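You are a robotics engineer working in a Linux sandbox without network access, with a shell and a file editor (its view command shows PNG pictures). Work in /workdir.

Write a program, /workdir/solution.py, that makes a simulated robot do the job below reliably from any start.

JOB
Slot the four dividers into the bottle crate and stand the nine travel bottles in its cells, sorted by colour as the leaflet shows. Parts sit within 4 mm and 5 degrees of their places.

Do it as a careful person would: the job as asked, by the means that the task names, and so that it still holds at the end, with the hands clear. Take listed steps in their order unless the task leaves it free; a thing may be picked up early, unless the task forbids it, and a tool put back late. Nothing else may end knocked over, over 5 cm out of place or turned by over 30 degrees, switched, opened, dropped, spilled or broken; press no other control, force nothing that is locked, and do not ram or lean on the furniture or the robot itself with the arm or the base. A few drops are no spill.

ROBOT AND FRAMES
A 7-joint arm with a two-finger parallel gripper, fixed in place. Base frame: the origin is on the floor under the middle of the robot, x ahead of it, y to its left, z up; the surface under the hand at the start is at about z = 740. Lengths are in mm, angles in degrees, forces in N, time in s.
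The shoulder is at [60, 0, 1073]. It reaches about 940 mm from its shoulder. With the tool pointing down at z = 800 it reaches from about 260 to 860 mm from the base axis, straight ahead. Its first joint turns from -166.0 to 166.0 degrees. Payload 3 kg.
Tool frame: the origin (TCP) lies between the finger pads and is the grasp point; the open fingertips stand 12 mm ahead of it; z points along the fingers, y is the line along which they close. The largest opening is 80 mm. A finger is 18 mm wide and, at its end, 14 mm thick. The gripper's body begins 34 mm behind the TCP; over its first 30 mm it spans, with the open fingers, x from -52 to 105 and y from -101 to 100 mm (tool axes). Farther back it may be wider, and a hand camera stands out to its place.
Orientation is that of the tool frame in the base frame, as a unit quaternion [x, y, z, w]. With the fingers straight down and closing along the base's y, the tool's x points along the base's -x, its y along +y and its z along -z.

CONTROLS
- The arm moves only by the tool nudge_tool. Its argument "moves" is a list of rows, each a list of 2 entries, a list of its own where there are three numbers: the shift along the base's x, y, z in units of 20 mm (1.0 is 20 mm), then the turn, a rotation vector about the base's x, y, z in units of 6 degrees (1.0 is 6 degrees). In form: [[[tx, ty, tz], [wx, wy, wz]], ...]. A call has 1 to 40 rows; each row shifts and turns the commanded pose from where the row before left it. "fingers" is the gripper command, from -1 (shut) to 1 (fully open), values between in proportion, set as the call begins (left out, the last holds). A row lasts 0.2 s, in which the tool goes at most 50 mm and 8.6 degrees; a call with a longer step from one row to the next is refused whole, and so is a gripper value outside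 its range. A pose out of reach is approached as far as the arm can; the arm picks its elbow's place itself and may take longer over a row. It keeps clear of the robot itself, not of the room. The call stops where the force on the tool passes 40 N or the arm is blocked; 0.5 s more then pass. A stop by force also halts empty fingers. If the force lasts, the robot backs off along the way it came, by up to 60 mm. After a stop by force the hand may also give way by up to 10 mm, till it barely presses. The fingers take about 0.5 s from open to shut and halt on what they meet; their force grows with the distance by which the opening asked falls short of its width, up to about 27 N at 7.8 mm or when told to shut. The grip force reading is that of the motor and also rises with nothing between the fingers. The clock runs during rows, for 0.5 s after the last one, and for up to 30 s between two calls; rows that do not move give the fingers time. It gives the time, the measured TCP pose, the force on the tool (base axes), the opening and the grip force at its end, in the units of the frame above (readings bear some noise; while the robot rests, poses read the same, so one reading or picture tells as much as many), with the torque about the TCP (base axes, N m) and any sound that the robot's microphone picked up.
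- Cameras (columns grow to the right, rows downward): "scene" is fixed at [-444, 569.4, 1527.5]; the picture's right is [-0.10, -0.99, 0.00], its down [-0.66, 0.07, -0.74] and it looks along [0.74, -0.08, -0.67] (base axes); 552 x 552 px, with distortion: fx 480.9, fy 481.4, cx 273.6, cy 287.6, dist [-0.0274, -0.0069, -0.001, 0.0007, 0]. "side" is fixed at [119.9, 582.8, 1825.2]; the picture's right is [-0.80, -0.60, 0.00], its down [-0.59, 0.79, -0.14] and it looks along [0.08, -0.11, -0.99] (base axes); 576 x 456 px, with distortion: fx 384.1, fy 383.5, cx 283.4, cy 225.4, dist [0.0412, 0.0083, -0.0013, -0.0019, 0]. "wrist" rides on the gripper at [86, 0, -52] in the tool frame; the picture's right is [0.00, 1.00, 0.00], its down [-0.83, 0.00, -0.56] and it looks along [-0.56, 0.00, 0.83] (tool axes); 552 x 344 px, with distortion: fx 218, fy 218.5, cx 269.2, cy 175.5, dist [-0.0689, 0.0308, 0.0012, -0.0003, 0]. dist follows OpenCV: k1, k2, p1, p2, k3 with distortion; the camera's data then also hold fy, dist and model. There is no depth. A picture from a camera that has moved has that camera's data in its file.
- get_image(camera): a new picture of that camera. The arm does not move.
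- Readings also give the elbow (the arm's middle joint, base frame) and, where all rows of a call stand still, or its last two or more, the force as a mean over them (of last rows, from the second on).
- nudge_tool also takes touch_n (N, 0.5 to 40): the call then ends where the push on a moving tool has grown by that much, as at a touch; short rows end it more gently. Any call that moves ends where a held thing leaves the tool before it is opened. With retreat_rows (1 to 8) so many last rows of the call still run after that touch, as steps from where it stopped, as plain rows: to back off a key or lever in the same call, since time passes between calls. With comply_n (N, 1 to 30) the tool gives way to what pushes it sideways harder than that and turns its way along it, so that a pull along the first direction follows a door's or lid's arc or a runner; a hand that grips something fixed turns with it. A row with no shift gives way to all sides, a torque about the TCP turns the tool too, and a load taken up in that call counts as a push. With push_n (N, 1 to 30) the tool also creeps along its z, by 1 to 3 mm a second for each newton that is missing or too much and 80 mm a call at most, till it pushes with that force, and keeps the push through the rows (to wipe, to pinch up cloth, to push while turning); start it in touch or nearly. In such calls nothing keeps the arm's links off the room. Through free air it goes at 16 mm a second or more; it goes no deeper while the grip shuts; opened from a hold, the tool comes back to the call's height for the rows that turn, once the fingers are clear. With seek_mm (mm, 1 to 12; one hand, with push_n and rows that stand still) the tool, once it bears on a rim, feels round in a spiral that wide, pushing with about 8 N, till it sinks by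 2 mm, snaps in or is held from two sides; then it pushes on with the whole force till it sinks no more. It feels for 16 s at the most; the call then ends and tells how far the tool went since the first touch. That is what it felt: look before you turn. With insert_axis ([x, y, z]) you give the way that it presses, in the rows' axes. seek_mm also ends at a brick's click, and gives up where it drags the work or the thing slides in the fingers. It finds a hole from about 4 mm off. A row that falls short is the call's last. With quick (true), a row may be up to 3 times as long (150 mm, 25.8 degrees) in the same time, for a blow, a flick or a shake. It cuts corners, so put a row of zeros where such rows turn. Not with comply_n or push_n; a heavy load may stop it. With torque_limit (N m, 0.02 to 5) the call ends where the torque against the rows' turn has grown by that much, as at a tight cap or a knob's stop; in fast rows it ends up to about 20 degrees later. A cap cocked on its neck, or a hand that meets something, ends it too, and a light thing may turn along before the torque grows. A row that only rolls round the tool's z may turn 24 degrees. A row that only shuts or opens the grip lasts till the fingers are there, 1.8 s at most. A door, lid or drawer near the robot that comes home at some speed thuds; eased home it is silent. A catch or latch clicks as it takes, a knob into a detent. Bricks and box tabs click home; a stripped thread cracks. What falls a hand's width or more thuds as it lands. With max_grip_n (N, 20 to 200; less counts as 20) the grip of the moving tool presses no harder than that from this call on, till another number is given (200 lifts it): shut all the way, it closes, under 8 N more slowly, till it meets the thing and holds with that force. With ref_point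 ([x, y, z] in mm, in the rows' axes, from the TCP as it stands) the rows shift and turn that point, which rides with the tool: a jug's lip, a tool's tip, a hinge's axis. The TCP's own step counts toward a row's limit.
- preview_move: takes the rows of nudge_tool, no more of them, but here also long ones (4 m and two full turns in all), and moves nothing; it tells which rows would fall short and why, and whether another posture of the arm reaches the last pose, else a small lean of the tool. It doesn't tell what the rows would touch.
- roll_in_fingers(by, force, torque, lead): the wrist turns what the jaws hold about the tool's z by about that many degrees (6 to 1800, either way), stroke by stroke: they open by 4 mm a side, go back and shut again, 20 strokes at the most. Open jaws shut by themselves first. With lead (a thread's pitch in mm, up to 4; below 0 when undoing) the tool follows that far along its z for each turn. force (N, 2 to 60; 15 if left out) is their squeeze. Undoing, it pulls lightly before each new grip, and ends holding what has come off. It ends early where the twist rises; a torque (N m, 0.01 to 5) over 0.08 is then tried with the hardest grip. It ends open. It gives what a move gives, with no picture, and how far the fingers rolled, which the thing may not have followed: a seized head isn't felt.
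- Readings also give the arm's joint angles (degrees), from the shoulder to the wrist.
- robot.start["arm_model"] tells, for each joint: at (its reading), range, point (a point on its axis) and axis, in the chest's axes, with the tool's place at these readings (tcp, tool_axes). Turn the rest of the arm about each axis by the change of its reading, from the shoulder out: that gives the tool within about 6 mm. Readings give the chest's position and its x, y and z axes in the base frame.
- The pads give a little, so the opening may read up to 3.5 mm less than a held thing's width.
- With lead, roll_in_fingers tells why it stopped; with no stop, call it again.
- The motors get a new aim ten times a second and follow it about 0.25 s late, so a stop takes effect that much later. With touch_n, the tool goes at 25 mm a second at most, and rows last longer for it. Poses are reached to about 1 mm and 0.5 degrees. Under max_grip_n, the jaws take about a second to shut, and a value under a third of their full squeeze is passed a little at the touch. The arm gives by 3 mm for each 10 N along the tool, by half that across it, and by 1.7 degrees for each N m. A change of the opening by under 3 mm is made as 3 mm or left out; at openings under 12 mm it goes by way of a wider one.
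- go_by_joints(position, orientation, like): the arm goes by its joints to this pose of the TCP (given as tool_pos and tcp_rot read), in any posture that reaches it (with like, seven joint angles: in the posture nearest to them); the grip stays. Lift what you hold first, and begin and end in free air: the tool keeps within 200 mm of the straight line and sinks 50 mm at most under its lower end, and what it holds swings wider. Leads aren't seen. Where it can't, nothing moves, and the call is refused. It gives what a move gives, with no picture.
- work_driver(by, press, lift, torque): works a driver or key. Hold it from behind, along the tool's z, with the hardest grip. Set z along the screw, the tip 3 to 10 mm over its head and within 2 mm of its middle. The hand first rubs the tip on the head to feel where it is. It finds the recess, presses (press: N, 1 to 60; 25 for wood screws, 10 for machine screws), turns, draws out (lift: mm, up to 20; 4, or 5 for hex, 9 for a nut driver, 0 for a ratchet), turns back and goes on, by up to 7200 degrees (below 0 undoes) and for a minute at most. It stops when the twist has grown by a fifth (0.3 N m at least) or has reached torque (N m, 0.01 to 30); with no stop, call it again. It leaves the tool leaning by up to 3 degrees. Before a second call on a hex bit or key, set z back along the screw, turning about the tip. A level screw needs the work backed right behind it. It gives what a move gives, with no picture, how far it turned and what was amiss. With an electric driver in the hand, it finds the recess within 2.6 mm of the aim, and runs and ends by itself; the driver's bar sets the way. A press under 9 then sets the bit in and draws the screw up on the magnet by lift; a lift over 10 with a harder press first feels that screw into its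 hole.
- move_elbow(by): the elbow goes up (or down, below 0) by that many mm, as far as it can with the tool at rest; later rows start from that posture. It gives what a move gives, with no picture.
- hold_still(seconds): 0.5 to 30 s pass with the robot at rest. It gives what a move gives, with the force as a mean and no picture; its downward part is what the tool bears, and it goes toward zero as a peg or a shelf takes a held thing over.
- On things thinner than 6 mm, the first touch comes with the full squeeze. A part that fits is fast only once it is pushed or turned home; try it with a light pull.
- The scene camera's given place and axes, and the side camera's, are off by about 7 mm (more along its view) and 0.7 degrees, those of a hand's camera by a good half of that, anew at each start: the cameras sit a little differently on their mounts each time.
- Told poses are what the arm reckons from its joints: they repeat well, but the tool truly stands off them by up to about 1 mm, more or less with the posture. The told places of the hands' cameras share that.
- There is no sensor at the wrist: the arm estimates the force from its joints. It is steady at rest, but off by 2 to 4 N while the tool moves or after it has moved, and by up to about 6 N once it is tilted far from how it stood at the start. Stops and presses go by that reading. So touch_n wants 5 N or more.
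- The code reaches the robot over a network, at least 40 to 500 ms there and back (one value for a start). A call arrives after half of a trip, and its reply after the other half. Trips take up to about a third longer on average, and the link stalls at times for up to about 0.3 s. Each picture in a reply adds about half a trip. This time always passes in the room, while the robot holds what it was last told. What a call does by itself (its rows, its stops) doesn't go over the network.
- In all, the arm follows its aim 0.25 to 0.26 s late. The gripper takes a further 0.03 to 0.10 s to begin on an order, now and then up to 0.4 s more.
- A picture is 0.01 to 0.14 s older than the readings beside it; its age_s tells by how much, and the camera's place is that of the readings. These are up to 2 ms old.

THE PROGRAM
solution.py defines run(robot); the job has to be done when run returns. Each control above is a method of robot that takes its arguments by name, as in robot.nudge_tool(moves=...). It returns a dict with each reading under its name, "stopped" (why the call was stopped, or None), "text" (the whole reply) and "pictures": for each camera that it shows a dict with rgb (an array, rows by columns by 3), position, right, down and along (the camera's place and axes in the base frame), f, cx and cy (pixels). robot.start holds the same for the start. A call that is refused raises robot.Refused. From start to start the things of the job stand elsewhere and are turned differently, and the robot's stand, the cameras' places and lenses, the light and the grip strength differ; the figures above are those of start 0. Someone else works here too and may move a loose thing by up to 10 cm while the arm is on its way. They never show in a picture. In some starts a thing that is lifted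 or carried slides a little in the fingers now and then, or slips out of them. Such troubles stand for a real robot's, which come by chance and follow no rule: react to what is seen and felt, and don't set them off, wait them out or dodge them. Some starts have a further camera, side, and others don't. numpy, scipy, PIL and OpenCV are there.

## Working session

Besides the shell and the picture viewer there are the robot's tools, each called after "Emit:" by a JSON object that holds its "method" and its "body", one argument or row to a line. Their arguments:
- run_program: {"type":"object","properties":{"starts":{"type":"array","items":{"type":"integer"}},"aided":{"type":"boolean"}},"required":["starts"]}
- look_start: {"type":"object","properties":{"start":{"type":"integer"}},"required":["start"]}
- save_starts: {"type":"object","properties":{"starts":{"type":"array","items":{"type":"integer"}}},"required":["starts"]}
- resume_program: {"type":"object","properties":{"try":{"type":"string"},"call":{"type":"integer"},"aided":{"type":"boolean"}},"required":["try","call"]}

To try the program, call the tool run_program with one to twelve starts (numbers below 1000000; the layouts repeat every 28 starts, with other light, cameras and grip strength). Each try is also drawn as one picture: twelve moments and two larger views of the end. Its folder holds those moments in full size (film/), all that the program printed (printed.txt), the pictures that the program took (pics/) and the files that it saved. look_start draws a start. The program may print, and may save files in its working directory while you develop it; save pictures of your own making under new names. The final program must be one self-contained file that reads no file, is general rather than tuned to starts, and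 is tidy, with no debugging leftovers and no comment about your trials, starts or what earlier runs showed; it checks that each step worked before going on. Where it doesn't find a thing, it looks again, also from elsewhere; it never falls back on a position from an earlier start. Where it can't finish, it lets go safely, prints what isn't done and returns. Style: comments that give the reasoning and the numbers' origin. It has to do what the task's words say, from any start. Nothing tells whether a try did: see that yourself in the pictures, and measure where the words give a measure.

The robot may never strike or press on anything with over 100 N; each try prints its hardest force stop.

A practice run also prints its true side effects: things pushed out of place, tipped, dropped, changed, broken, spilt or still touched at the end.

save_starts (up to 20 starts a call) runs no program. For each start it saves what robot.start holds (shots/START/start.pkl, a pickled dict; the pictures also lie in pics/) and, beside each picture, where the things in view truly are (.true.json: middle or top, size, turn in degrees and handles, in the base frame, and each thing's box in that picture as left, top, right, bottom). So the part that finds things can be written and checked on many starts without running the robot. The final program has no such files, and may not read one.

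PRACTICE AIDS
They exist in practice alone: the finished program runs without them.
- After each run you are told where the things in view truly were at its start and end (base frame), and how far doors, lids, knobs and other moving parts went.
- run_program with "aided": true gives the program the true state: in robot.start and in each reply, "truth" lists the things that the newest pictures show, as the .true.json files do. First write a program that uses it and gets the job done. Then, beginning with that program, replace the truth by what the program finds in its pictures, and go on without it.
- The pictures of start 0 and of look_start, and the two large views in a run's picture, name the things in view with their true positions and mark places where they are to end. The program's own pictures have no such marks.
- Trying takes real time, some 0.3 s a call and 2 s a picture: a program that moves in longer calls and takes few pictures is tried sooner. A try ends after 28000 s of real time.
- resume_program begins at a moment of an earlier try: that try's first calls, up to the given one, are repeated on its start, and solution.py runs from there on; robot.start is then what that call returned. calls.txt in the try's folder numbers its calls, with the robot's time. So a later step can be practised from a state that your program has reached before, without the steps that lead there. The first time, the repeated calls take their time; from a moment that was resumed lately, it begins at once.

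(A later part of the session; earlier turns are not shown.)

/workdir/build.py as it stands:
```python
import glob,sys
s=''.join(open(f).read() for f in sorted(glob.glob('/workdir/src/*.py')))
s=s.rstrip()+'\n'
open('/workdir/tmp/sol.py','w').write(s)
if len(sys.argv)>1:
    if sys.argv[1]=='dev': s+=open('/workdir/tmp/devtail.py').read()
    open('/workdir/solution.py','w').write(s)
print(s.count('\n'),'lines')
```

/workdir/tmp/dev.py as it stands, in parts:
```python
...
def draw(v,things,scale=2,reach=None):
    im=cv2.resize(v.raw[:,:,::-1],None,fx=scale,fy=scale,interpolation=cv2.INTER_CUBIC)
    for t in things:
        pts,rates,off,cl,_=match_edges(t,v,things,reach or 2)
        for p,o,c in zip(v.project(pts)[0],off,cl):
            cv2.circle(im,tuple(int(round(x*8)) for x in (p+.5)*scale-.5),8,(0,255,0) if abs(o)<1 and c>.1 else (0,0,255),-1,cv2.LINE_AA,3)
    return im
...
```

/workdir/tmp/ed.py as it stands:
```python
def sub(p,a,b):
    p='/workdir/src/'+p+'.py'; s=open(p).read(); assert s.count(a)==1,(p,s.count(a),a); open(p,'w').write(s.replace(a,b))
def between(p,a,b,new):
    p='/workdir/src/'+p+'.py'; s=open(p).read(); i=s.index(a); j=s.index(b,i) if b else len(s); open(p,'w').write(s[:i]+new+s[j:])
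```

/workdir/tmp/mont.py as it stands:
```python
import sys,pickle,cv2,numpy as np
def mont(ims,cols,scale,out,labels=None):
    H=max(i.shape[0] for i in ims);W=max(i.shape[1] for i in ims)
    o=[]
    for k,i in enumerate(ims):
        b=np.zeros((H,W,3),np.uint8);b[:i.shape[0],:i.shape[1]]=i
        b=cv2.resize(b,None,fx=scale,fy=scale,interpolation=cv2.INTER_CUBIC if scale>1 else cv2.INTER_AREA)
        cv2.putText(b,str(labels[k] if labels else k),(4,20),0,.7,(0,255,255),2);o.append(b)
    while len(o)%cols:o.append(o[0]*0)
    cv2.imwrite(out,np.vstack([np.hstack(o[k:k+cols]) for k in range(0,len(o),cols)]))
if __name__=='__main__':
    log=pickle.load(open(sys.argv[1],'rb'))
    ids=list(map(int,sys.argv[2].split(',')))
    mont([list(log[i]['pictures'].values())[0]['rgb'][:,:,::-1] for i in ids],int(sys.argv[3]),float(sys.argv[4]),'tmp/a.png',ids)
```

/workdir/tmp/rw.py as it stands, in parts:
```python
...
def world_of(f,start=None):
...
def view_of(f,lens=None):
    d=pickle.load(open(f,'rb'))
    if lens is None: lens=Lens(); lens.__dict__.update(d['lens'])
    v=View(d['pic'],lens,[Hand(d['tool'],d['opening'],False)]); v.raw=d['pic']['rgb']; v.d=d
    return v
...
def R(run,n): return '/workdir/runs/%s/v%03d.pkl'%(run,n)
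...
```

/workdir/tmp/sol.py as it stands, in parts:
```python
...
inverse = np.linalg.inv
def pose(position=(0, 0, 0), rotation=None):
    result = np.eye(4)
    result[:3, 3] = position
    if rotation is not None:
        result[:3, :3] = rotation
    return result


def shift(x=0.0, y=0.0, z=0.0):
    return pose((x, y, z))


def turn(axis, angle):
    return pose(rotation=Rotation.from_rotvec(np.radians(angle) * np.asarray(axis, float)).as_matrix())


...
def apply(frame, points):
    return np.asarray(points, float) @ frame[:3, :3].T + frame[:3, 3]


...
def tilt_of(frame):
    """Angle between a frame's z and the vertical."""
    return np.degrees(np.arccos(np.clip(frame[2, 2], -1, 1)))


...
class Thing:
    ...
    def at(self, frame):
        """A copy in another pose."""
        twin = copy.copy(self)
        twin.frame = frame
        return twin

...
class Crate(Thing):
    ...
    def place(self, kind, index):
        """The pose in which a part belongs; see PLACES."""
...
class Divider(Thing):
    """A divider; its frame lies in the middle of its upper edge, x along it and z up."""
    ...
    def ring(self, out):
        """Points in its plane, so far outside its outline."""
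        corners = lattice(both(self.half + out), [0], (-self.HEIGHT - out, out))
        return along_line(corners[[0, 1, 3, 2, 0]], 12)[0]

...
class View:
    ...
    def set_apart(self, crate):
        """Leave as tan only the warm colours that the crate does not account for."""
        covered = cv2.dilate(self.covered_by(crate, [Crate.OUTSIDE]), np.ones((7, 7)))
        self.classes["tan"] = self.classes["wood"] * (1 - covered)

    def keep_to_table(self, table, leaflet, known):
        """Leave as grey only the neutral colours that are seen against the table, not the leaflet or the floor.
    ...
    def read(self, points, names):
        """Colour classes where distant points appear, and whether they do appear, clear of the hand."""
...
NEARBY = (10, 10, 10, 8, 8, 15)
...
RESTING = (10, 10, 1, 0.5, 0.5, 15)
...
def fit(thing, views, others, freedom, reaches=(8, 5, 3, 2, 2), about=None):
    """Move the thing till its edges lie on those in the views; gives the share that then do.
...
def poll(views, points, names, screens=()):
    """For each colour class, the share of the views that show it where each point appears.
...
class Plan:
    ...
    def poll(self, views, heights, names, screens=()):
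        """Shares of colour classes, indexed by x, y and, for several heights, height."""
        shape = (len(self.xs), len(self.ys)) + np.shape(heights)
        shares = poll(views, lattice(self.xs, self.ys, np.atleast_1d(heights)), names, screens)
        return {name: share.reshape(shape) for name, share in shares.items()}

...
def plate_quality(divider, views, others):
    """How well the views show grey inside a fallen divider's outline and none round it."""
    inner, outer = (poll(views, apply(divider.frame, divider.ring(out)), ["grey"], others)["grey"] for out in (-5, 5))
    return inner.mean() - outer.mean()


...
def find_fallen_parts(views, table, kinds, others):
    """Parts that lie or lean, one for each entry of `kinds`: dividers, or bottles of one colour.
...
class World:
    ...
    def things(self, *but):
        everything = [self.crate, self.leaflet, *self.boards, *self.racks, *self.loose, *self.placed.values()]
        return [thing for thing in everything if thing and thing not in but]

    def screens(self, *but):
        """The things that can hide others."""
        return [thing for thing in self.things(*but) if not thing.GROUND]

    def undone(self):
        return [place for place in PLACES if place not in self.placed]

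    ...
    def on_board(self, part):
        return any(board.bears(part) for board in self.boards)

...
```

```bash
cd /workdir && sed -n 163,200p runs/037_start16/trace.txt | cut -c1-220; grep -n "c58[0-9] \|c62[0-9] " runs/037_start16/calls.txt | head -3; sed -n 583,592p runs/037_start16/calls.txt | cut -c1-200
```

```text
1747 1285 c512 survey from v148
1873 1406 c574 surveyed to v178 {} [ 9. 31. 53. 75. 97.] table 739.8 boards 2 True [('pink', 89), ('orange', 91), ('long', 38)]
1886 1406 c574 MOVE ('long', -1) long [303. 470. 820.] tilt 37 grip [82.  0. -7.] w 3 open 23 lean 12/0 -> None [200. 620. 811.] tilt 0 d1
1896 1442 c577    fit v178 0.84 d [-0.5  1.5 -1.2 -0.  -0.3 -0.4] long@[286.9 452.8 792.4] tilt37.9 err[-3.8 22.6 -7. ] yaw-0.4 ttilt0
1896 1442 c577    fit v178 0.84 d [-0.1 -0.  -0.  -0.  -0.  -0. ] long@[287.  452.7 792.3] tilt37.8 err[-4.  22.5 -7. ] yaw-0.4 ttilt0
1899 1453 c580    fit v179 0.67 d [-3.2 -0.9 -0.3 -0.   0.1  0.1] long@[289.6 450.9 791.6] tilt37.9 err[-7.  21.7 -7.3] yaw-0.3 ttilt0
1899 1453 c580    fit v179 0.61 d [ 0.6  0.  -0.  -0.   0.   0. ] long@[289.2 451.3 791.6] tilt37.8 err[-6.5 21.7 -7.3] yaw-0.2 ttilt0
1902 1461 c583    grip 4.2 [0.1 2.1 1. ]
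1904 1463 c584    shortcut None
1919 1481 c589    ! nudge_tool stopped in row 7: TOUCH [] [685.1, 490.4, 845.7] [-1.4, 0.7, 0.1] [-0.16, -0.09, 0.04] 2.5
1919 1481 c589 PRINT Looking again: the long divider met something on its way down.
1919 1481 c589 survey from v181
2024 1554 c616 surveyed to v194 {} [ 9. 31. 53. 75. 97.] table 739.8 boards 2 True [('pink', 90), ('orange', 94), ('long', 94)]
2047 1596 c623    grip 2.6 [0.5 1.  0. ]
2055 1604 c627    held v195 0.93/31 d [-7.2 -0.6  0.9 -0.   0.6  0.4] long@[ 612.4  481.5 1045.9] tilt0.8 err[ 0.5  1.5 -1.1] yaw-0.6 ttilt0
2055 1604 c627    fit v195 1.00 d [ 0.6  1.3 -0.   0.   0.  -0.2] crate@[618.3 463.5 766.8] tilt0.0 err[-0.4  2.2 -0.2] yaw-0.5 ttilt0
2055 1604 c627    fit v195 1.00 d [ 0.6  1.3 -0.   0.   0.  -0.2] crate@[618.3 463.5 766.8] tilt0.0 err[-0.4  2.2 -0.2] yaw-0.5 ttilt0
2066 1618 c631    held v196 0.93/1 d [ 0.5 -0.1  0.  -0.  -0.   0.2] long@[606.2 479.  835.6] tilt0.5 err[ 0.7  0.7 -1.4] yaw-0.6 ttilt1
2066 1618 c631    fit v196 0.97 d [ 0.  -0.7 -0.   0.  -0.  -0. ] crate@[618.7 462.9 766.8] tilt0.0 err[-0.4  1.5 -0.2] yaw-0.5 ttilt0
2066 1618 c631    fit v196 0.97 d [ 0.  -0.7 -0.   0.  -0.  -0. ] crate@[618.7 462.9 766.8] tilt0.0 err[-0.4  1.5 -0.2] yaw-0.5 ttilt0
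2068 1620 c633    held v197 0.95/1 d [-0.2  0.2 -0.  -0.  -0.   0.1] long@[606.2 478.6 834.4] tilt0.3 err[ 0.3  1.8 -0.6] yaw-0.6 ttilt0
2068 1620 c633    fit v197 0.97 d [ 0.1  0.1 -0.   0.   0.  -0. ] crate@[618.7 463.1 766.8] tilt0.0 err[-0.3  1.6 -0.2] yaw-0.5 ttilt0
2068 1620 c633    fit v197 0.97 d [ 0.1  0.1 -0.   0.   0.  -0. ] crate@[618.7 463.1 766.8] tilt0.0 err[-0.3  1.6 -0.2] yaw-0.5 ttilt0
2070 1622 c635    held v198 0.94/1 d [-0.1 -0.2 -0.1  0.   0.  -0.2] long@[607.2 479.7 834.2] tilt0.2 err[ 1.2  1.2 -1.8] yaw-0.5 ttilt1
2070 1622 c635    fit v198 0.95 d [-0.  -0.1 -0.   0.   0.  -0. ] crate@[618.8 463.  766.8] tilt0.0 err[-0.3  1.5 -0.2] yaw-0.5 ttilt0
2070 1622 c635    fit v198 0.95 d [-0.  -0.1 -0.   0.   0.  -0. ] crate@[618.8 463.  766.8] tilt0.0 err[-0.3  1.5 -0.2] yaw-0.5 ttilt0
2073 1625 c637    held v199 0.94/1 d [ 0.3  0.1 -0.   0.  -0.   0.1] long@[606.3 478.  835.5] tilt0.3 err[ 0.1  1.2 -1.5] yaw-0.6 ttilt1
2073 1625 c637    fit v199 0.98 d [-0.  0. -0.  0. -0.  0.] crate@[618.8 463.  766.8] tilt0.0 err[-0.4  1.5 -0.2] yaw-0.5 ttilt0
2073 1625 c637    fit v199 0.98 d [-0.  0. -0.  0. -0.  0.] crate@[618.8 463.  766.8] tilt0.0 err[-0.4  1.5 -0.2] yaw-0.5 ttilt0
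2076 1629 c639    held v200 0.99/1 d [ 0.4  0.2 -0.3  0.   0.  -0.1] long@[606.6 478.5 784.4] tilt0.2 err[-0.   0.6 -1.6] yaw-0.3 ttilt1
2076 1629 c639    fit v200 0.94 d [ 0.1  0.1 -0.   0.  -0.   0.2] crate@[618.8 463.1 766.8] tilt0.0 err[-0.3  1.6 -0.2] yaw-0.3 ttilt0
2076 1629 c639    fit v200 0.94 d [ 0.1  0.1 -0.   0.  -0.   0.2] crate@[618.8 463.1 766.8] tilt0.0 err[-0.3  1.6 -0.2] yaw-0.3 ttilt0
2081 1639 c645    fit v202 0.98 d [ 0.3 -1.2 -2.1  0.1  0.2  0.3] long@[607.  478.6 781.7] tilt0.2 err[ 0.2  1.9 -2.3] yaw-0.2 ttilt0
2083 1645 c648    fit v203 0.96 d [ 0.3  1.7  1.1  0.1  0.  -0. ] long@[606.1 480.2 782.8] tilt0.3 err[ 0.5  3.7 -1.2] yaw-0.2 ttilt0
2083 1645 c648    fit v202 0.95 d [-0.  -0.1 -0.  -0.   0.  -0.2] crate@[618.9 463.  766.8] tilt0.0 err[-0.3  1.5 -0.2] yaw-0.5 ttilt0
2083 1645 c648    fit v202 0.95 d [-0.  -0.1 -0.  -0.   0.  -0.2] crate@[618.9 463.  766.8] tilt0.0 err[-0.3  1.5 -0.2] yaw-0.5 ttilt0
2095 1645 c648 MOVE ('long', -1) pink [703. 320. 754.] tilt 90 grip [-1.  5.  0.] w 52 open 60 lean 1/0 -> None [280. 500. 756.] tilt 89 d1
2100 1664 c652    fit v204 0.83 d [1.3 0.1 0.8 0.  0.1 0. ] pink@[702.5 321.8 754. ] tilt90.1 err[ 2.6 -0.8 -0.9] yaw0.2 ttilt90
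583 1461.3 s nudge_tool
584 1463.5 s nudge_tool
585 1466.1 s nudge_tool
586 1469.0 s go_by_joints
587 1470.2 s nudge_tool
588 1470.7 s get_image
589 1481.3 s nudge_tool
590 1483.9 s nudge_tool
591 1486.5 s go_by_joints
592 1487.0 s get_image
```

```bash
cd /workdir/tmp && cat > a47.py <<'E'
from rw import *
ims=[];L=[]
for n in (178,179,180,181):
    w,d=world_of(R('037_start16',n)); v=view_of(R('037_start16',n))
    P=[q for q in w.loose if isinstance(q,Divider) and not q.stands]
    ims.append(draw(v,P,1)); L.append(str(n))
    print(n,[(t['name'][:8],t['centre'],t['tilt']) for t in d['truth'] if 'long' in t['name'] or 'crate' in t['name']])
mont(ims,2,1,'a.png',L)
E
python3 a47.py
```

```text
178 [('long div', [274.0, 437.0, 806.0], 15), ('long div', [300.0, 471.0, 784.0], 0), ('bottle c', [286.0, 456.0, 767.0], 0)]
179 [('long div', [274.0, 437.0, 806.0], 15), ('long div', [300.0, 471.0, 784.0], 0), ('bottle c', [286.0, 456.0, 767.0], 0)]
180 [('long div', [576.0, 443.0, 1024.0], 42), ('long div', [604.0, 425.0, 1022.0], 6), ('bottle c', [595.0, 442.0, 996.0], 10)]
181 [('long div', [609.0, 456.0, 775.0], 93), ('long div', [439.0, 223.0, 1062.0], 16), ('bottle c', [620.0, 462.0, 767.0], 0)]
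```

View /workdir/tmp/a.png

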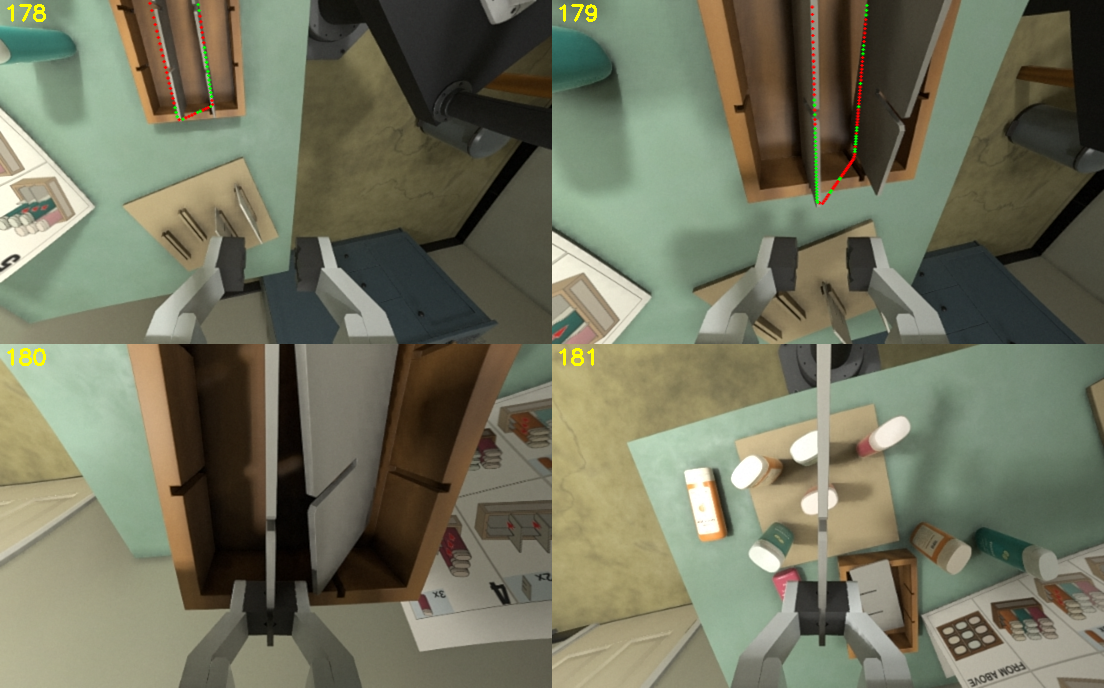

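```bash
cd /workdir && sed -n '/^def divider_quality/,$p' src/40_find.py; sed -n '/^def poll/,/^class\|^def [a-oq-z]/p' src/30_view.py | head -40
```

```text
def divider_quality(divider, views, others):
    """How well the views show grey all along the divider's upper part and none past its ends."""
    xs = np.r_[-divider.half - 12, np.linspace(8 - divider.half, divider.half - 8, 12), divider.half + 12]
    points = lattice(xs, [0], (-3, -12, -24))
    screens = [other for other in others if other is not divider]
    grey = poll(views, apply(divider.frame, points), ["neutral"], screens)["neutral"].reshape(len(xs), -1).mean(1)
    return grey[1:-1].reshape(6, 2).mean(1).min() - 0.7 * grey[[0, -1]].max()


def find_dividers(views, board, wanted, others):
    """Dividers that stand in their racks on a board: thin grey lines at the height of their upper edges."""
    plan = Plan(board.position[:2] - 200, board.position[:2] + 200, 3.0)
    top = board.position[2] + Board.HEIGHT + Divider.HEIGHT
    grey = plan.poll(views, top - 4, ["neutral"], others)["neutral"]
    candidates = []
    for kind in DIVIDERS:
        half = Divider.LENGTHS[kind] / 2
        layers = [(grey, band(half, 0, -9, plan.cell * 0.6)),
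                  (-0.6 * grey, band(half, 0, 7, 16)),
                  (-0.4 * grey, lambda x, y: (np.abs(np.abs(x) - half - 17) < 13) & (np.abs(y) < 3))]
        for _, x, y, yaw in plan.match(layers, half + 32, np.arange(0, 180, 2), wanted[kind] and 8, apart=30):
            divider = Divider(upright(x, y, top, yaw), kind)
            share = fit(divider, views, others, IN_RACK, (6, 4, 3, 2))
            candidates.append((share * divider_quality(divider, views, others), divider))
    found = []
    for quality, divider in sorted(candidates, key=itemgetter(0), reverse=True):
        middle = apply(divider.frame, lattice((-30, 0, 30), [0], [-20]))
        needed = sum(other.kind == divider.kind for other in found) < wanted[divider.kind]
        free = all(other.distance(middle).min() > 10 for other in found + others)
        if quality > 0.15 and needed and free and board.bears(divider):
            found.append(divider)
    return found


# Points just inside a bottle's body and cap, at which a guess of its pose is tested.
BODY_POINTS = np.vstack([oblong(0.75, z, 8) for z in np.linspace(-60, 36, 6)])
CAP_POINTS = np.vstack([oblong(0.75, z, 8) for z in (50, 62)])

# How much each colour class speaks for a body or a cap being where it is seen. Ground speaks
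# against it, but less so where a bottle can look like it: teal at a glancing angle like the
# table, and the orange bottles' white label like a board.
EVIDENCE = {"pink": {"pink": 1.2, "table": -1.5, "board": -1.5, "wood": -0.7},
            "teal": {"teal": 2.0, "table": -0.5, "board": -1.5, "wood": -0.7},
            "orange": {"orange": 1.5, "tan": 1.5, "wood": -0.5, "table": -1.5, "board": -0.7},
            "cap": {"neutral": 1.0, "table": -1.0, "board": -1.0, "wood": -1.0, "pink": -0.5, "teal": -0.5}}


def evidence(shares, name):
    return sum(weight * shares[seen] for seen, weight in EVIDENCE[name].items())


def bottle_evidence(bottle, views, others):
    """What speaks for a body of each colour, and for a cap, where the bottle is thought to be."""
    screens = [other for other in others if other is not bottle]
    trunk = bottle.at(bottle.frame @ shift(z=Bottle.SHOULDER - Bottle.HALF))   # it may hide its own cap
    body = poll(views, apply(bottle.frame, BODY_POINTS), CLASSES, screens)
    cap = poll(views, apply(bottle.frame, CAP_POINTS), CLASSES, screens + [trunk])
    return {name: evidence(cap if name == "cap" else body, name).mean() for name in EVIDENCE}


def bottle_quality(bottle, share, views, others):
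    """From 0 to 1, given the share of its edges that fit.

    A cap takes on some colour from what is near it, so it only has to be no ground.
    """
    seen = bottle_evidence(bottle, views, others)
    return share * np.sqrt(ramp(seen[bottle.colour], 0, 0.6)) * ramp(seen["cap"], -0.5, 0.1)


def is_borne(bottle, table, others):
    """Whether a bottle reaches down to the table or a board, or else lies on the crate."""
    skin = bottle.skin
    bearers = [other for other in others if isinstance(other, (Crate, Divider))]
    return (-6 < skin[:, 2].min() - table.height < Board.HEIGHT + 8
            or any(-6 < bearer.distance(skin).min() < 6 for bearer in bearers))


def best_bottle(views, guesses, colour, table, others, freedom=NEARBY):
    """Fit a bottle from the guessed poses in turn; gives the best one's quality and that bottle."""
    best = (0.0, None)
    for frame in guesses:
        bottle = Bottle(frame, colour)
        share = fit(bottle, views, others, freedom, (6, 4, 3, 2, 2))
        middle = apply(bottle.frame, lattice([0], [0], (-40, -20, 0, 20, 40)))
        if is_borne(bottle, table, others) and all(other.distance(middle).min() > 3 for other in others):
            best = max(best, (bottle_quality(bottle, share, views, others), bottle), key=itemgetter(0))
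        if best[0] > 0.8:
            break
    return best


def find_standing_bottles(views, table, wanted, others):
    """Bottles that stand on the table, on a board or in the crate, found by their white caps."""
    plan, middle = Plan(table.low, table.high, 4.0), table.height + Board.HEIGHT / 2 + Bottle.HALF
    caps = evidence(plan.poll(views, middle + Bottle.HALF - 10, CLASSES, others), "cap")
    layers = [(caps, band(21, 11, -30, 0)), (-0.5 * caps, band(26, 15, 6, 22))]
    found = []
    for score, x, y, yaw in plan.match(layers, 60, np.arange(0, 180, 15), count=18, apart=30):
        guess = Bottle(upright(x, y, middle, yaw), None)
        seen = bottle_evidence(guess, views, others + found)
        colour = max(COLOURS, key=seen.get)
        if score > 0.5 and seen[colour] > 0 and sum(other.colour == colour for other in found) < wanted[colour]:
            guesses = [guess.frame @ turn(Z, angle) for angle in (0, 60, 120)]
            quality, bottle = best_bottle(views, guesses, colour, table, others + found, UPRIGHT)
            if quality > 0.3:
                found.append(bottle)
    return found


def fallen_attitudes():
    """The ways a bottle can lean or lie, on a side or on an edge, with its foot at height 0."""
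    frames = [turn(Z, yaw) @ turn(Y, tilt) @ turn(Z, roll)
              for yaw in range(0, 360, 12) for tilt in (25, 45, 65, 90) for roll in (0, 90)]
    return [shift(z=-apply(frame, Bottle.SKIN)[:, 2].min()) @ frame for frame in frames]


def guess_fallen_bottle(views, spot, colour, others):
    """The likeliest poses, a few, of a bottle that rests on a level near the spot and lies over it."""
    cell = 5.0
    plan, heights = Plan(spot[:2] - 125, spot[:2] + 126, cell), spot[2] + np.arange(0, 155, cell)
    shares = plan.poll(views, heights, CLASSES, others)
    volumes = evidence(shares, colour), evidence(shares, "cap")
    points = lattice(plan.xs, plan.ys, heights)
    for thing in others:
        taken = thing.distance(points).reshape(volumes[0].shape) < 0
        volumes[0][taken] = volumes[1][taken] = -1
    places = spot + lattice(np.arange(-50, 51, cell), np.arange(-50, 51, cell), (0, 2 * cell))
    guesses = []
    for attitude in fallen_attitudes():
        score = 0
        for volume, probes, weight in zip(volumes, (BODY_POINTS, CAP_POINTS), (0.7, 0.3)):
            cells = ((places[:, None] + apply(attitude, probes) - points[0]) / cell).round().astype(int)
            score = score + weight * volume[tuple(np.moveaxis(cells, -1, 0))].mean(1)
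        guesses.append((score.max(), shift(*places[score.argmax()]) @ attitude))
    guesses.sort(key=itemgetter(0), reverse=True)
    chosen = []
    for score, frame in guesses:
        unlike = all(frame[:3, 2] @ other[:3, 2] < 0.9 or abs(frame[:3, 0] @ other[:3, 0]) < 0.7 for other in chosen)
        if score > max(0.15, guesses[0][0] - 0.2) and unlike and len(chosen) < 4:
            chosen.append(frame)
    return chosen


def locate_bottle(views, spot, colour, table, others):
    """The fallen bottle that best explains its colour at a spot, and before it its quality."""
    high = spot[2] > table.height + Divider.HEIGHT    # then it may lie on top of the dividers
    floors = table.height + np.array([0, Crate.FLOOR + Divider.HEIGHT - 5][:1 + high])
    guesses = sum((guess_fallen_bottle(views, np.r_[spot[:2], floor], colour, others) for floor in floors), [])
    quality, bottle = best_bottle(views, guesses, colour, table, others)
    if bottle:      # poses moved by a cap's length, or turned end for end, are easily mixed up
        guesses = [bottle.frame @ turn(X, flip) @ shift(z=along) for flip in (0, 180) for along in (0, -20, -10, 20)]
        quality, bottle = best_bottle(views, guesses, colour, table, others)
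    return quality, bottle


def slot_contrast(divider, views, others):
    """How much a divider's slots differ in brightness from the plate beside them, in the views that face it."""
    x, z = Divider.SLOTS[divider.kind]
    points = apply(divider.frame, lattice(np.add.outer(both(x), (0, -7, 7)).ravel(), [0], z + np.arange(-12, 13, 4)))
    contrasts = [0.0]
    for view in views:
        if abs(unit(view.eye - divider.position) @ divider.frame[:3, 1]) > 0.3:
            slot, *beside = poll([view], points, ["light"], others)["light"].reshape(2, 3, -1).swapaxes(0, 1)
            contrasts += list(np.abs(slot - beside).min(0)[np.min([slot, *beside], axis=0) > 0])
    return np.mean(contrasts)


def face_slots(divider, views, others):
    """Turn a fallen divider's frame the right way up, which only its slots tell. It rarely lands upside down."""
    twins = [divider, divider.at(divider.frame @ Divider.FLIP)]
    divider.frame = max(twins, key=lambda twin: slot_contrast(twin, views, others) + 0.004 * twin.frame[2, 2]).frame


def plate_quality(divider, views, others):
    """How well the views show grey inside a fallen divider's outline and none round it."""
    inner, outer = (poll(views, apply(divider.frame, divider.ring(out)), ["grey"], others)["grey"] for out in (-5, 5))
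    return inner.mean() - outer.mean()


def locate_divider(views, spot, kind, table, others):
    """The fallen divider that best explains the grey at a spot, and before it its quality.

    It can lie in any attitude, so a swarm of poses is drawn at random, and the best are bred with ever smaller changes.
    """
    cell, divider, random = 4.0, Divider(np.eye(4), kind), np.random.default_rng(0)
    plan, heights = Plan(spot[:2] - 150, spot[:2] + 151, cell), table.height + np.arange(-8, 150, cell)
    grey = plan.poll(views, heights, ["grey"], others)["grey"] * (heights > table.height - 5)
    corner, lift = np.r_[plan.low, heights[0]], Divider.HEIGHT / 2 * Z

    def mean_grey(turns, places, out):
        points = np.einsum("nij,pj->inp", turns.as_matrix(), divider.ring(out) + lift) + (places - corner).T[..., None]
        return ndimage.map_coordinates(grey, points / cell, order=1).mean(1)

    best = (0.0, None)
    for slope in (10, 45):
        turns = Rotation.from_euler("xyz", random.normal((90, 0, 0), (slope, slope / 2, 180), (4000, 3)), degrees=True)
        places = random.normal(spot, (35, 35, 15), (4000, 3))
        for spread in (12, 9, 7, 5, 3, 2, 1, 0):
            parents = np.argsort(0.8 * mean_grey(turns, places, 6) - mean_grey(turns, places, -5))[:100].repeat(40)
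            turns = Rotation.from_rotvec(random.normal(0, spread, (4000, 3)), degrees=True) * turns[parents]
            places = random.normal(places[parents], spread)
        found = divider.at(pose(places[0], turns[0].as_matrix()) @ shift(*lift))
        quality = fit(found, views, others, NEARBY, (6, 4, 3, 2, 2)) * ramp(plate_quality(found, views, others), 0, 0.5)
        if quality > best[0]:
            face_slots(found, views, others)
            best = (quality, found)
    return best


def find_fallen_parts(views, table, kinds, others):
    """Parts that lie or lean, one for each entry of `kinds`: dividers, or bottles of one colour.

    Places where all views agree on their colour are tried, the clearest first.
    """
    plan = Plan(table.low - 20, table.high + 20, 10.0)
    columns, heights = lattice(plan.xs, plan.ys), table.height + np.arange(15, 125, 15)
    if kinds[0] in DIVIDERS:
        locate, heat = locate_divider, plan.poll(views, heights - 10, ["grey"], others)["grey"] ** 2
    else:
        locate, heat = locate_bottle, np.clip(evidence(plan.poll(views, heights, CLASSES, others), kinds[0]), 0, None)
    heat = ndimage.gaussian_filter(heat, (1.2, 1.2, 0.7)).reshape(len(columns), -1)
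    heat[table.inset(columns) < -30] = 0
    found, kinds = [], list(kinds)
    for _ in range(len(kinds) + 3):
        if heat.max() < 0.08 or not kinds:
            break
        column, level = np.unravel_index(heat.argmax(), heat.shape)
        spot, tried = np.r_[columns[column], heights[level]], columns[[column]]
        candidates = [locate(views, spot, kind, table, others + found) for kind in sorted(set(kinds))]
        quality, part = max(candidates, key=itemgetter(0))
        if quality > 0.4:
            found.append(part)
            kinds.remove(part.kind)
            tried = part.skin[:, :2]
        heat[np.linalg.norm(columns[:, None] - tried, axis=-1).min(1) < 30] = 0
    return found
```

```bash
cd /workdir/tmp && cat > a48.py <<'E'
"""plate quality of fallen dividers at approach, against truth"""
from rw import *
import re,os
for d in sorted(glob.glob('/workdir/runs/0[23]*')):
    if not os.path.exists(d+'/trace.txt'): continue
    run=d.split('/')[-1]
    L=open(d+'/trace.txt').read().split('\n')
    for i,l in enumerate(L):
        m=re.search(r"MOVE .*\) (long|short) \[(.*?)\] tilt (\d+) grip .* w (\d+)",l)
        if m and int(m[3])>4:
            vs=sorted({int(v[1]) for v in (re.search(r'fit v(\d+)',k) for k in L[i+1:i+5]) if v})
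            if len(vs)<2 or not os.path.exists(R(run,vs[1]+1)): continue
            try:
                w,dd=world_of(R(run,vs[1])); V=[view_of(R(run,k),w.lens) for k in vs[:2]]
                p=min((q for q in w.loose if q.kind==m[1]),key=lambda q:np.linalg.norm(q.position-np.array(m[2].split(),float)))
            except Exception as e: continue
            for v in V: v.set_apart(w.crate); v.keep_to_table(w.table,w.leaflet,[t for t in w.things() if isinstance(t,Divider) and t.stands])
            sc=w.screens(p); sh=fit(p,V,sc,RESTING,(12,8,5,3,2),pose(p.position))
            c=apply(p.frame,(0,0,-35)); T=[t for t in dd['truth'] if m[1] in t['name']]
            e=min((np.linalg.norm(c-t['centre']) for t in T),default=-1)
            inner=poll(V,apply(p.frame,p.ring(-5)),['grey'],sc)['grey'].mean()
            print(run,vs[0],m[1],'tilt',m[3],'w',m[4],'share %.2f'%sh,'pq %.2f %.2f'%(plate_quality(p,V,sc),plate_quality(p,V[1:],sc)),'inner %.2f'%inner,'err %.0f'%e,flush=True)
E
timeout 550 python3 a48.py > o1.txt; wc -l o1.txt; awk '$NF>7' o1.txt; echo; awk '$NF<=7' o1.txt | sort -k11 -n | head -25
```

```text
215 o1.txt
024_start311 146 short tilt 88 w 70 share 0.46 pq 0.55 0.37 inner 0.75 err 24
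024_start313 168 long tilt 90 w 0 share 0.62 pq 0.46 0.41 inner 0.47 err 227
024_start313 182 long tilt 89 w 0 share 0.58 pq 0.48 0.25 inner 0.48 err 246
024_start313 196 long tilt 90 w 0 share 0.64 pq 0.48 0.43 inner 0.49 err 264
024_start313 222 long tilt 90 w 0 share 0.65 pq 0.49 0.43 inner 0.50 err 287
024_start313 236 long tilt 89 w 0 share 0.64 pq 0.50 0.44 inner 0.51 err 259
024_start313 250 long tilt 90 w 0 share 0.65 pq 0.51 0.45 inner 0.52 err 282
024_start313 264 long tilt 89 w 0 share 0.57 pq 0.51 0.38 inner 0.53 err 212
024_start313 278 long tilt 90 w 0 share 0.75 pq 0.54 0.44 inner 0.58 err 240
024_start313 292 long tilt 88 w 0 share 0.84 pq 0.54 0.47 inner 0.57 err 257
024_start313 306 long tilt 88 w 0 share 0.64 pq 0.52 0.46 inner 0.54 err 301
024_start313 320 long tilt 88 w 0 share 0.63 pq 0.52 0.46 inner 0.53 err 316
024_start313 339 long tilt 88 w 0 share 0.63 pq 0.51 0.44 inner 0.53 err 331
024_start313 365 long tilt 88 w 0 share 0.62 pq 0.53 0.46 inner 0.53 err 302
024_start313 384 long tilt 91 w 0 share 0.59 pq 0.50 0.27 inner 0.52 err 308
024_start313 398 long tilt 92 w 0 share 0.54 pq 0.51 0.27 inner 0.52 err 323
024_start313 412 long tilt 91 w 0 share 0.61 pq 0.52 0.46 inner 0.54 err 321
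024_start313 431 long tilt 87 w 0 share 0.62 pq 0.50 0.44 inner 0.53 err 342
024_start313 445 long tilt 88 w 0 share 0.63 pq 0.50 0.46 inner 0.53 err 339
037_start16 178 long tilt 37 w 3 share 0.67 pq 0.12 -0.04 inner 0.16 err 24

037_start7 145 short tilt 7 w 3 share 0.94 pq 0.05 0.03 inner 0.33 err 1
037_start2 98 short tilt 7 w 3 share 0.98 pq 0.07 0.05 inner 0.33 err 2
037_start7 185 short tilt 7 w 3 share 0.90 pq 0.09 0.07 inner 0.32 err 2
024_start311 87 long tilt 18 w 3 share 0.92 pq 0.11 0.10 inner 0.63 err 1
037_start2 126 short tilt 7 w 3 share 0.97 pq 0.12 0.03 inner 0.33 err 2
021_start307 482 short tilt 168 w 0 share 0.52 pq 0.16 0.11 inner 0.27 err 5
029_start466 41 long tilt 20 w 3 share 0.69 pq 0.17 0.13 inner 0.69 err 3
037_start25 224 long tilt 90 w 3 share 0.79 pq 0.18 0.00 inner 0.18 err 3
020_start291 71 long tilt 51 w 3 share 0.89 pq 0.19 0.11 inner 0.76 err 2
036_start512 36 long tilt 44 w 3 share 0.95 pq 0.19 0.07 inner 0.61 err 1
037_start25 310 long tilt 90 w 3 share 0.88 pq 0.22 0.00 inner 0.23 err 2
021_start307 265 short tilt 179 w 0 share 0.99 pq 0.23 0.17 inner 0.43 err 2
024_start293 68 long tilt 10 w 3 share 0.95 pq 0.24 0.24 inner 0.67 err 2
021_start304 43 long tilt 40 w 3 share 0.55 pq 0.25 0.09 inner 0.78 err 7
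021_start304 63 long tilt 50 w 3 share 1.00 pq 0.25 0.15 inner 0.60 err 2
037_start2 73 long tilt 15 w 3 share 0.84 pq 0.26 0.22 inner 0.67 err 2
021_start307 331 short tilt 179 w 0 share 0.93 pq 0.29 0.21 inner 0.48 err 0
037_start7 76 long tilt 14 w 3 share 0.90 pq 0.29 0.24 inner 0.67 err 2
024_start309 89 long tilt 89 w 3 share 0.96 pq 0.30 0.00 inner 0.33 err 3
037_start21 153 short tilt 11 w 3 share 0.95 pq 0.30 0.15 inner 0.62 err 2
020_start303 48 long tilt 90 w 3 share 0.92 pq 0.31 0.00 inner 0.37 err 2
021_start307 365 short tilt 179 w 0 share 0.92 pq 0.31 0.20 inner 0.52 err 0
037_start12 44 long tilt 14 w 3 share 0.93 pq 0.31 0.24 inner 0.74 err 2
037_start21 82 long tilt 14 w 3 share 0.95 pq 0.31 0.17 inner 0.72 err 2
021_start307 282 short tilt 179 w 0 share 0.96 pq 0.32 0.21 inner 0.52 err 1
```

```bash
cd /workdir && cat > tmp/e46.py <<'E'
from ed import *
sub('40_find','''    for slope in (10, 45):
        turns = Rotation.from_euler("xyz", random.normal((90, 0, 0), (slope, slope / 2, 180), (4000, 3)), degrees=True)
''','''    for roll, scatter in ((90, (10, 5, 180)), (90, (45, 22, 180)), (0, (10, 15, 180))):     # flat, leaning, on its edge
        turns = Rotation.from_euler("xyz", random.normal((roll, 0, 0), scatter, (4000, 3)), degrees=True)
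''')
E
cd tmp && python3 e46.py && cd .. && python3 build.py && cd tmp && cat > a49.py <<'E'
"""redo the search for a fallen divider in a survey: RUN first last kind"""
from rw import *
import dev,time
run,a,b,kind=sys.argv[1],int(sys.argv[2]),int(sys.argv[3]),sys.argv[4]
w,d=world_of(R(run,b)); V=[view_of(R(run,k),w.lens) for k in range(a,b)]
w.loose=[p for p in w.loose if not (isinstance(p,Divider) and not p.stands)]
for v in V: v.set_apart(w.crate); v.keep_to_table(w.table,w.leaflet,[t for t in w.things() if isinstance(t,Divider) and t.stands])
G=find_fallen_parts.__globals__; f0=G['fit']
def fit(p,*a,**k):
    r=f0(p,*a,**k); print('  ',apply(p.frame,(0,0,-35)).round(),'tilt %.0f'%tilt_of(p.frame),'share %.2f pq %.2f'%(r,plate_quality(p,V,w.screens()))); return r
G['fit']=fit
t=time.time()
for p in find_fallen_parts(V,w.table,[kind],w.screens()): print('found',apply(p.frame,(0,0,-35)).round(),tilt_of(p.frame))
print(time.time()-t,[(t['centre'],t['tilt']) for t in d['truth'] if kind in t['name']])
E
python3 a49.py 037_start16 148 178 long;  python3 a49.py 037_start16 148 163 long
```

```text
2470 lines
   [615. 113. 798.] tilt 36 share 0.20 pq 0.23
   [615. 110. 790.] tilt 154 share 0.16 pq 0.07
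   [617. 113. 796.] tilt 31 share 0.13 pq 0.17
   [573. 118. 826.] tilt 91 share 0.23 pq 0.11
   [611. 112. 800.] tilt 143 share 0.19 pq 0.26
   [617. 111. 799.] tilt 36 share 0.19 pq 0.20
   [637. 102. 790.] tilt 132 share 0.21 pq 0.23
   [618. 104. 798.] tilt 7 share 0.18 pq 0.14
   [616. 103. 797.] tilt 7 share 0.19 pq 0.16
   [684. 301. 751.] tilt 82 share 0.26 pq 0.06
   [685. 302. 749.] tilt 83 share 0.27 pq 0.12
   [667. 309. 768.] tilt 6 share 0.25 pq 0.12
40.26532793045044 [([274.0, 437.0, 806.0], 15), ([300.0, 471.0, 784.0], 0)]
   [613. 110. 797.] tilt 34 share 0.20 pq 0.24
   [617. 103. 797.] tilt 173 share 0.24 pq 0.20
   [616. 103. 798.] tilt 6 share 0.25 pq 0.18
   [280. 445. 822.] tilt 96 share 0.48 pq 0.48
   [288. 455. 793.] tilt 37 share 0.53 pq 0.54
   [295. 463. 786.] tilt 18 share 0.52 pq 0.46
found [288. 455. 793.] 36.806377176436
12.612082481384277 [([274.0, 437.0, 806.0], 15), ([300.0, 471.0, 784.0], 0)]
```

```bash
cd /workdir && sed -n '/^class View/,$p' src/30_view.py
```

```text
class View:
    """A picture of the wrist camera, with its colour classes; `riders` are the hand and what it holds."""

    def __init__(self, picture, lens, riders):
        self.told = pose(picture["position"], np.c_[picture["right"], picture["down"], picture["along"]])
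        self.lens, self.riders = lens, riders
        self.focal = np.array([picture["f"], picture.get("fy", picture["f"])])
        self.middle = np.array([picture["cx"], picture["cy"]])
        self.distortion = np.asarray(picture.get("dist", np.zeros(5)), float)
        rgb = picture["rgb"].astype(np.float32)
        self.size = np.array(rgb.shape[1::-1])
        self.rgb = cv2.GaussianBlur(rgb, (0, 0), 0.7)
        self.classes = self.classify(np.log(cv2.GaussianBlur(rgb, (0, 0), 1.0) + 4))
        self.masked = None

    def classify(self, logs):
        """For each colour class a map from 0 to 1.

        Ratios of red and blue to green hardly change in a shadow. They are taken relative to
        the green table top, which cancels the colour cast. The bounds lie midway between
        the clusters that the things form in that plane.
        """
        red, blue = logs[..., 0] - logs[..., 1], logs[..., 2] - logs[..., 1]
        greenish = (red < -0.04) & (red > -0.3) & (blue < 0) & (blue > -0.33) & (logs[..., 1] > 4.3)
        if self.lens.table_colour:
            reference = self.lens.table_colour
        elif greenish.any():
            reference = tuple(np.median(plane[greenish]) for plane in (red, blue))
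        else:
            reference = (-0.15, -0.15)
        if greenish.mean() > 0.1:
            self.lens.table_colour = reference
        red, blue = red - reference[0], blue - reference[1]
        bright = ramp(logs[..., 0] - np.percentile(logs[..., 1], 75), -0.55, -0.35)   # unlike the crate's inside
        lit = ramp(logs.max(-1), 3.0, 3.5)
        warm = ramp(red, 0.31, 0.38) * ramp(blue + 0.25 * red, 0.08, -0.02)
        pale = ramp(red, 0.06, 0.12) * ramp(red, 0.38, 0.31)
        tint = red - blue
        return {"table": ramp(red, -0.14, -0.08) * ramp(red, 0.12, 0.06) * ramp(blue, 0.14, 0.08) * lit,
                "teal": ramp(red, -0.10, -0.20) * lit,
                "pink": ramp(red, 0.36, 0.48) * ramp(blue + 0.25 * red, 0.02, 0.12) * lit,
                "orange": warm * ramp(tint, 0.75, 0.95) * bright,
                "wood": warm,
                "tan": warm,
                "board": pale * ramp(tint, 0.27, 0.35) * ramp(blue + 1.5 * red, 0.03, 0.13) * lit,
                "neutral": pale * ramp(tint, 0.35, 0.27) * lit,
                "light": logs[..., 1] / np.log(256)}

    @property
    def frame(self):
        return self.told @ self.lens.correction

    @property
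    def eye(self):
        return self.frame[:3, 3]

    def project(self, points):
        """Pixels for points of the base frame, and whether each lies in the picture."""
        seen = apply(inverse(self.frame), points)
        flat = seen[..., :2] / np.maximum(seen[..., 2:], 1e-3)
        limit = 1.3 * np.linalg.norm(self.size / 2 / self.focal)
        ahead = np.linalg.norm(flat, axis=-1) < limit
        x, y = np.moveaxis(np.clip(flat, -limit, limit), -1, 0)
        k1, k2, p1, p2, k3 = self.distortion
        r2 = x * x + y * y
        radial = 1 + r2 * (k1 + r2 * (k2 + r2 * k3))
        bent = np.stack([x * radial + 2 * p1 * x * y + p2 * (r2 + 2 * x * x),
                         y * radial + p1 * (r2 + 2 * y * y) + 2 * p2 * x * y], -1)
        pixels = bent * self.focal + self.middle
        return pixels, ahead & np.all((pixels > 2) & (pixels < self.size - 3), axis=-1)

    def sees(self, points, things=(), margin=1.5):
        """Pixels for the points, and whether each is in the picture with nothing before it."""
        pixels, visible = self.project(points)
        eye = self.eye
        for thing in things:
            visible[visible] = ~thing.hides(eye, points[visible], margin)
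        for rider in self.riders:
            visible[visible] = ~rider.hides(eye, points[visible], 2.0)
        return pixels, visible

    def covered_by(self, thing, parts):
        """The pixels that some convex parts of a thing cover."""
        mask = np.zeros(self.size[::-1], np.uint8)
        for part in parts:
            pixels, _ = self.project(apply(thing.frame, skin_of((part,))))
            cv2.fillConvexPoly(mask, cv2.convexHull(pixels.round().astype(np.int32)), 1)
        return mask

    def set_apart(self, crate):
        """Leave as tan only the warm colours that the crate does not account for."""
        covered = cv2.dilate(self.covered_by(crate, [Crate.OUTSIDE]), np.ones((7, 7)))
        self.classes["tan"] = self.classes["wood"] * (1 - covered)

    def keep_to_table(self, table, leaflet, known):
        """Leave as grey only the neutral colours that are seen against the table, not the leaflet or the floor.

        Where known dividers account for them they count half, which speaks neither for nor against another one.
        """
        pixels = lattice(*(np.arange(1.5, length, 4) for length in self.size))
        flat = cv2.undistortPoints((pixels[:, None] - self.middle) / self.focal, np.eye(3), self.distortion)[:, 0]
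        rays = np.c_[flat, np.ones(len(flat))] @ self.frame[:3, :3].T
        ground = self.eye + rays * (table.height - self.eye[2]) / np.minimum(rays[:, 2:], -1e-3)
        bare = (table.inset(ground) > 0) & ~(leaflet.hides(self.eye, ground, 10) if leaflet else np.False_)
        bare = bare.reshape(len(np.arange(1.5, self.size[0], 4)), -1).T.astype(np.float32)
        self.classes["grey"] = self.classes["neutral"] * cv2.resize(bare, self.size)
        for divider in known:
            covered = cv2.dilate(self.covered_by(divider, divider.parts), np.ones((3, 3))) > 0
            self.classes["grey"][covered] = np.minimum(self.classes["grey"][covered], 0.4)

    def read(self, points, names):
        """Colour classes where distant points appear, and whether they do appear, clear of the hand."""
        if self.masked is None:
            covered = sum(self.covered_by(rider, rider.parts) for rider in self.riders)
            self.masked = cv2.dilate(covered, np.ones((13, 13))) > 0
        pixels, inside = self.project(points)
        column, row = np.moveaxis(np.clip(pixels + 0.5, 0, self.size - 1).astype(int), -1, 0)
        return np.array([self.classes[name][row, column] for name in names]), inside & ~self.masked[row, column]

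    def find_edges(self, pixels, normals, reach, colour):
        """How far along its normal each edge lies from its pixel, and how clear it is (0 to 1).

        `colour`, if given, is the class expected behind the edge and not in front of it.
        """
        offsets = np.arange(-reach - 2, reach + 2.1, 0.5)
        line = (pixels[:, None] + offsets[:, None] * normals[:, None]).astype(np.float32)
        sideways = (normals[:, None, ::-1] * [1.2, -1.2]).astype(np.float32)
        profile = sum(cv2.remap(self.rgb, line + k * sideways, None, cv2.INTER_CUBIC, borderMode=cv2.BORDER_REPLICATE)
                      for k in (-1, 0, 1)) / 3
        slope = np.linalg.norm(np.gradient(profile, 0.5, axis=1), axis=-1)
        clarity = slope / (profile.mean(-1) + 30)
        clarity = (clarity / (clarity + 0.06))[:, 4:-4]
        if colour:
            share = cv2.remap(self.classes[colour], line, None, cv2.INTER_LINEAR)
            clarity *= 0.35 + 0.65 * share[:, :-8] * (1 - share[:, 8:])
        before, here, after = slope[:, 3:-5], slope[:, 4:-4], slope[:, 5:-3]
        clarity *= (here >= before) & (here > after) & (here > 2.5)
        best = np.argmax(clarity * np.exp(-0.5 * (offsets[4:-4] / reach) ** 2), axis=1)
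        pick = np.arange(len(best)), best
        vertex = 0.25 * (before - after)[pick] / np.minimum((before - 2 * here + after)[pick], -1e-6)
        return offsets[4:-4][best] + np.clip(vertex, -0.25, 0.25), clarity[pick]


class Lens:
    """What is learnt about the wrist camera: its true place on its mount, and its colour cast."""

    def __init__(self):
        self.correction = np.eye(4)
        self.table_colour = None
```

```bash
cd /workdir/tmp && cat > a50.py <<'E'
"""guesses with one end in its groove: RUN first last kind"""
from rw import *
import dev,time
run,a,b,kind=sys.argv[1],int(sys.argv[2]),int(sys.argv[3]),sys.argv[4]
w,d=world_of(R(run,b)); V=[view_of(R(run,k),w.lens) for k in range(a,b)]
old=[p for p in w.loose if isinstance(p,Divider) and p.kind==kind and not (p.stands and w.on_board(p))]
w.loose=[p for p in w.loose if p not in old]
for v in V: v.set_apart(w.crate); v.keep_to_table(w.table,w.leaflet,[t for t in w.things() if isinstance(t,Divider) and t.stands])
sc=w.screens()
def rep(p,s): print('  ',s,apply(p.frame,(0,0,-35)).round(),'tilt %.0f'%tilt_of(p.frame),'share %.2f pq %.2f'%(fit(p,V,sc,NEARBY,(6,4,3,2,2)),plate_quality(p,V,sc)),apply(p.frame,(0,0,-35)).round(),'tilt %.0f'%tilt_of(p.frame))
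for p in old: rep(p,'old')
for pl in w.undone():
    if pl[0]==kind:
        F=w.crate.place(*pl); p=Divider(F,kind)
        for e in (-1,1):
            for ang in (8,15):
                piv=shift(e*p.half,0,-70); rep(p.at(F@piv@turn(Y,e*ang)@inverse(piv)),(pl,e,ang))
print([(t['centre'],t['tilt']) for t in d['truth'] if kind in t['name']])
E
python3 a50.py 037_start16 148 163 long; grep -n "survey\|MOVE" ../runs/037_start2/trace.txt | cut -c1-170 | head -20
```

```text
   (('long', 1), -1, 8) [296. 475. 797.] tilt 8 share 0.47 pq 0.32 [301. 470. 792.] tilt 7
   (('long', 1), -1, 15) [292. 480. 807.] tilt 15 share 0.42 pq 0.21 [293. 477. 801.] tilt 16
   (('long', 1), 1, 8) [304. 467. 797.] tilt 8 share 0.46 pq 0.37 [301. 470. 790.] tilt 5
   (('long', 1), 1, 15) [309. 463. 807.] tilt 15 share 0.43 pq 0.21 [305. 464. 803.] tilt 14
   (('long', -1), -1, 8) [268. 447. 797.] tilt 8 share 0.67 pq 0.32 [277. 438. 803.] tilt 14
   (('long', -1), -1, 15) [263. 452. 807.] tilt 15 share 0.54 pq 0.21 [265. 448. 801.] tilt 14
   (('long', -1), 1, 8) [276. 439. 797.] tilt 8 share 0.48 pq 0.20 [276. 439. 798.] tilt 2
   (('long', -1), 1, 15) [281. 434. 807.] tilt 15 share 0.46 pq 0.18 [278. 437. 808.] tilt 14
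[([274.0, 437.0, 806.0], 15), ([300.0, 471.0, 784.0], 0)]
1:   0    0 c0 survey from v0
2:  75   56 c51 surveyed to v20 {} [-84. -62. -40. -18.   4.] table 740.0 boards 2 True [('teal', 91)]
3:  77   56 c51 MOVE ('long', 1) teal [ 365. -416.  765.] tilt 91 grip [-6. -1. 51.] w 30 open 41 lean 47/45 -> None [ 400. -440.  808.] tilt 0 d1
11: 103  117 c72 MOVE ('long', 1) long [617. -36. 818.] tilt 0 grip [-15.   0. -22.] w 3 open 21 lean 0/0 -> ('long', 1) [ 365. -266.  819.] tilt 0 d0
19: 119  147 c87 survey from v27
20: 156  176 c119 surveyed to v42 {} [-84. -62. -40. -18.   4.] table 740.0 boards 2 True [('long', 90)]
21: 165  176 c119 MOVE ('long', 1) long [ 403. -308.  795.] tilt 90 grip [  0.  16. -35.] w 70 open 80 lean 0/0 -> None [ 434. -422.  876.] tilt 89 d1
29: 190  235 c142 MOVE ('long', 1) long [671. -85. 818.] tilt 0 grip [-15.   0. -22.] w 3 open 21 lean 0/0 -> ('long', 1) [ 365. -267.  819.] tilt 0 d0
51: 222  288 c172 MOVE ('long', -1) long [ 434. -422.  875.] tilt 89 grip [ 40.  -0. -22.] w 3 open 21 lean 89/0 -> ('long', -1) [ 337. -238.  819.] tilt 0 d0
59: 237  318 c187 survey from v58
60: 271  347 c219 surveyed to v73 {} [-84. -62. -40. -18.   4.] table 740.0 boards 2 True [('long', 16)]
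61: 271  347 c219 MOVE ('long', -1) long [ 338. -239.  843.] tilt 15 grip [-15.   0. -22.] w 3 open 21 lean 15/0 -> ('long', -1) [ 337. -238.  819.] tilt 0 d0
81: 302  410 c248 MOVE ('short', 1) short [585.  89. 818.] tilt 0 grip [  0.   0. -22.] w 3 open 21 lean 0/0 -> ('short', 1) [ 330. -274.  819.] tilt 0 d0
89: 317  442 c265 survey from v83
90: 351  470 c297 surveyed to v98 {} [-84. -62. -40. -18.   4.] table 740.0 boards 2 True [('short', 7)]
91: 352  470 c297 MOVE ('short', 1) short [ 331. -275.  856.] tilt 7 grip [  0.   0. -22.] w 3 open 12 lean 7/0 -> ('short', 1) [ 329. -274.  819.] tilt 0 d0
119: 392  544 c332 MOVE ('short', -1) short [639.  37. 818.] tilt 0 grip [  0.   0. -22.] w 3 open 21 lean 0/0 -> ('short', -1) [ 373. -230.  819.] tilt 0 d0
127: 407  576 c348 survey from v111
128: 447  605 c380 surveyed to v126 {} [-84. -62. -40. -18.   4.] table 740.0 boards 2 True [('short', 8)]
129: 447  605 c380 MOVE ('short', -1) short [ 373. -230.  856.] tilt 7 grip [  0.   0. -22.] w 3 open 12 lean 7/0 -> ('short', -1) [ 373. -231.  819.] tilt 0 d0
```

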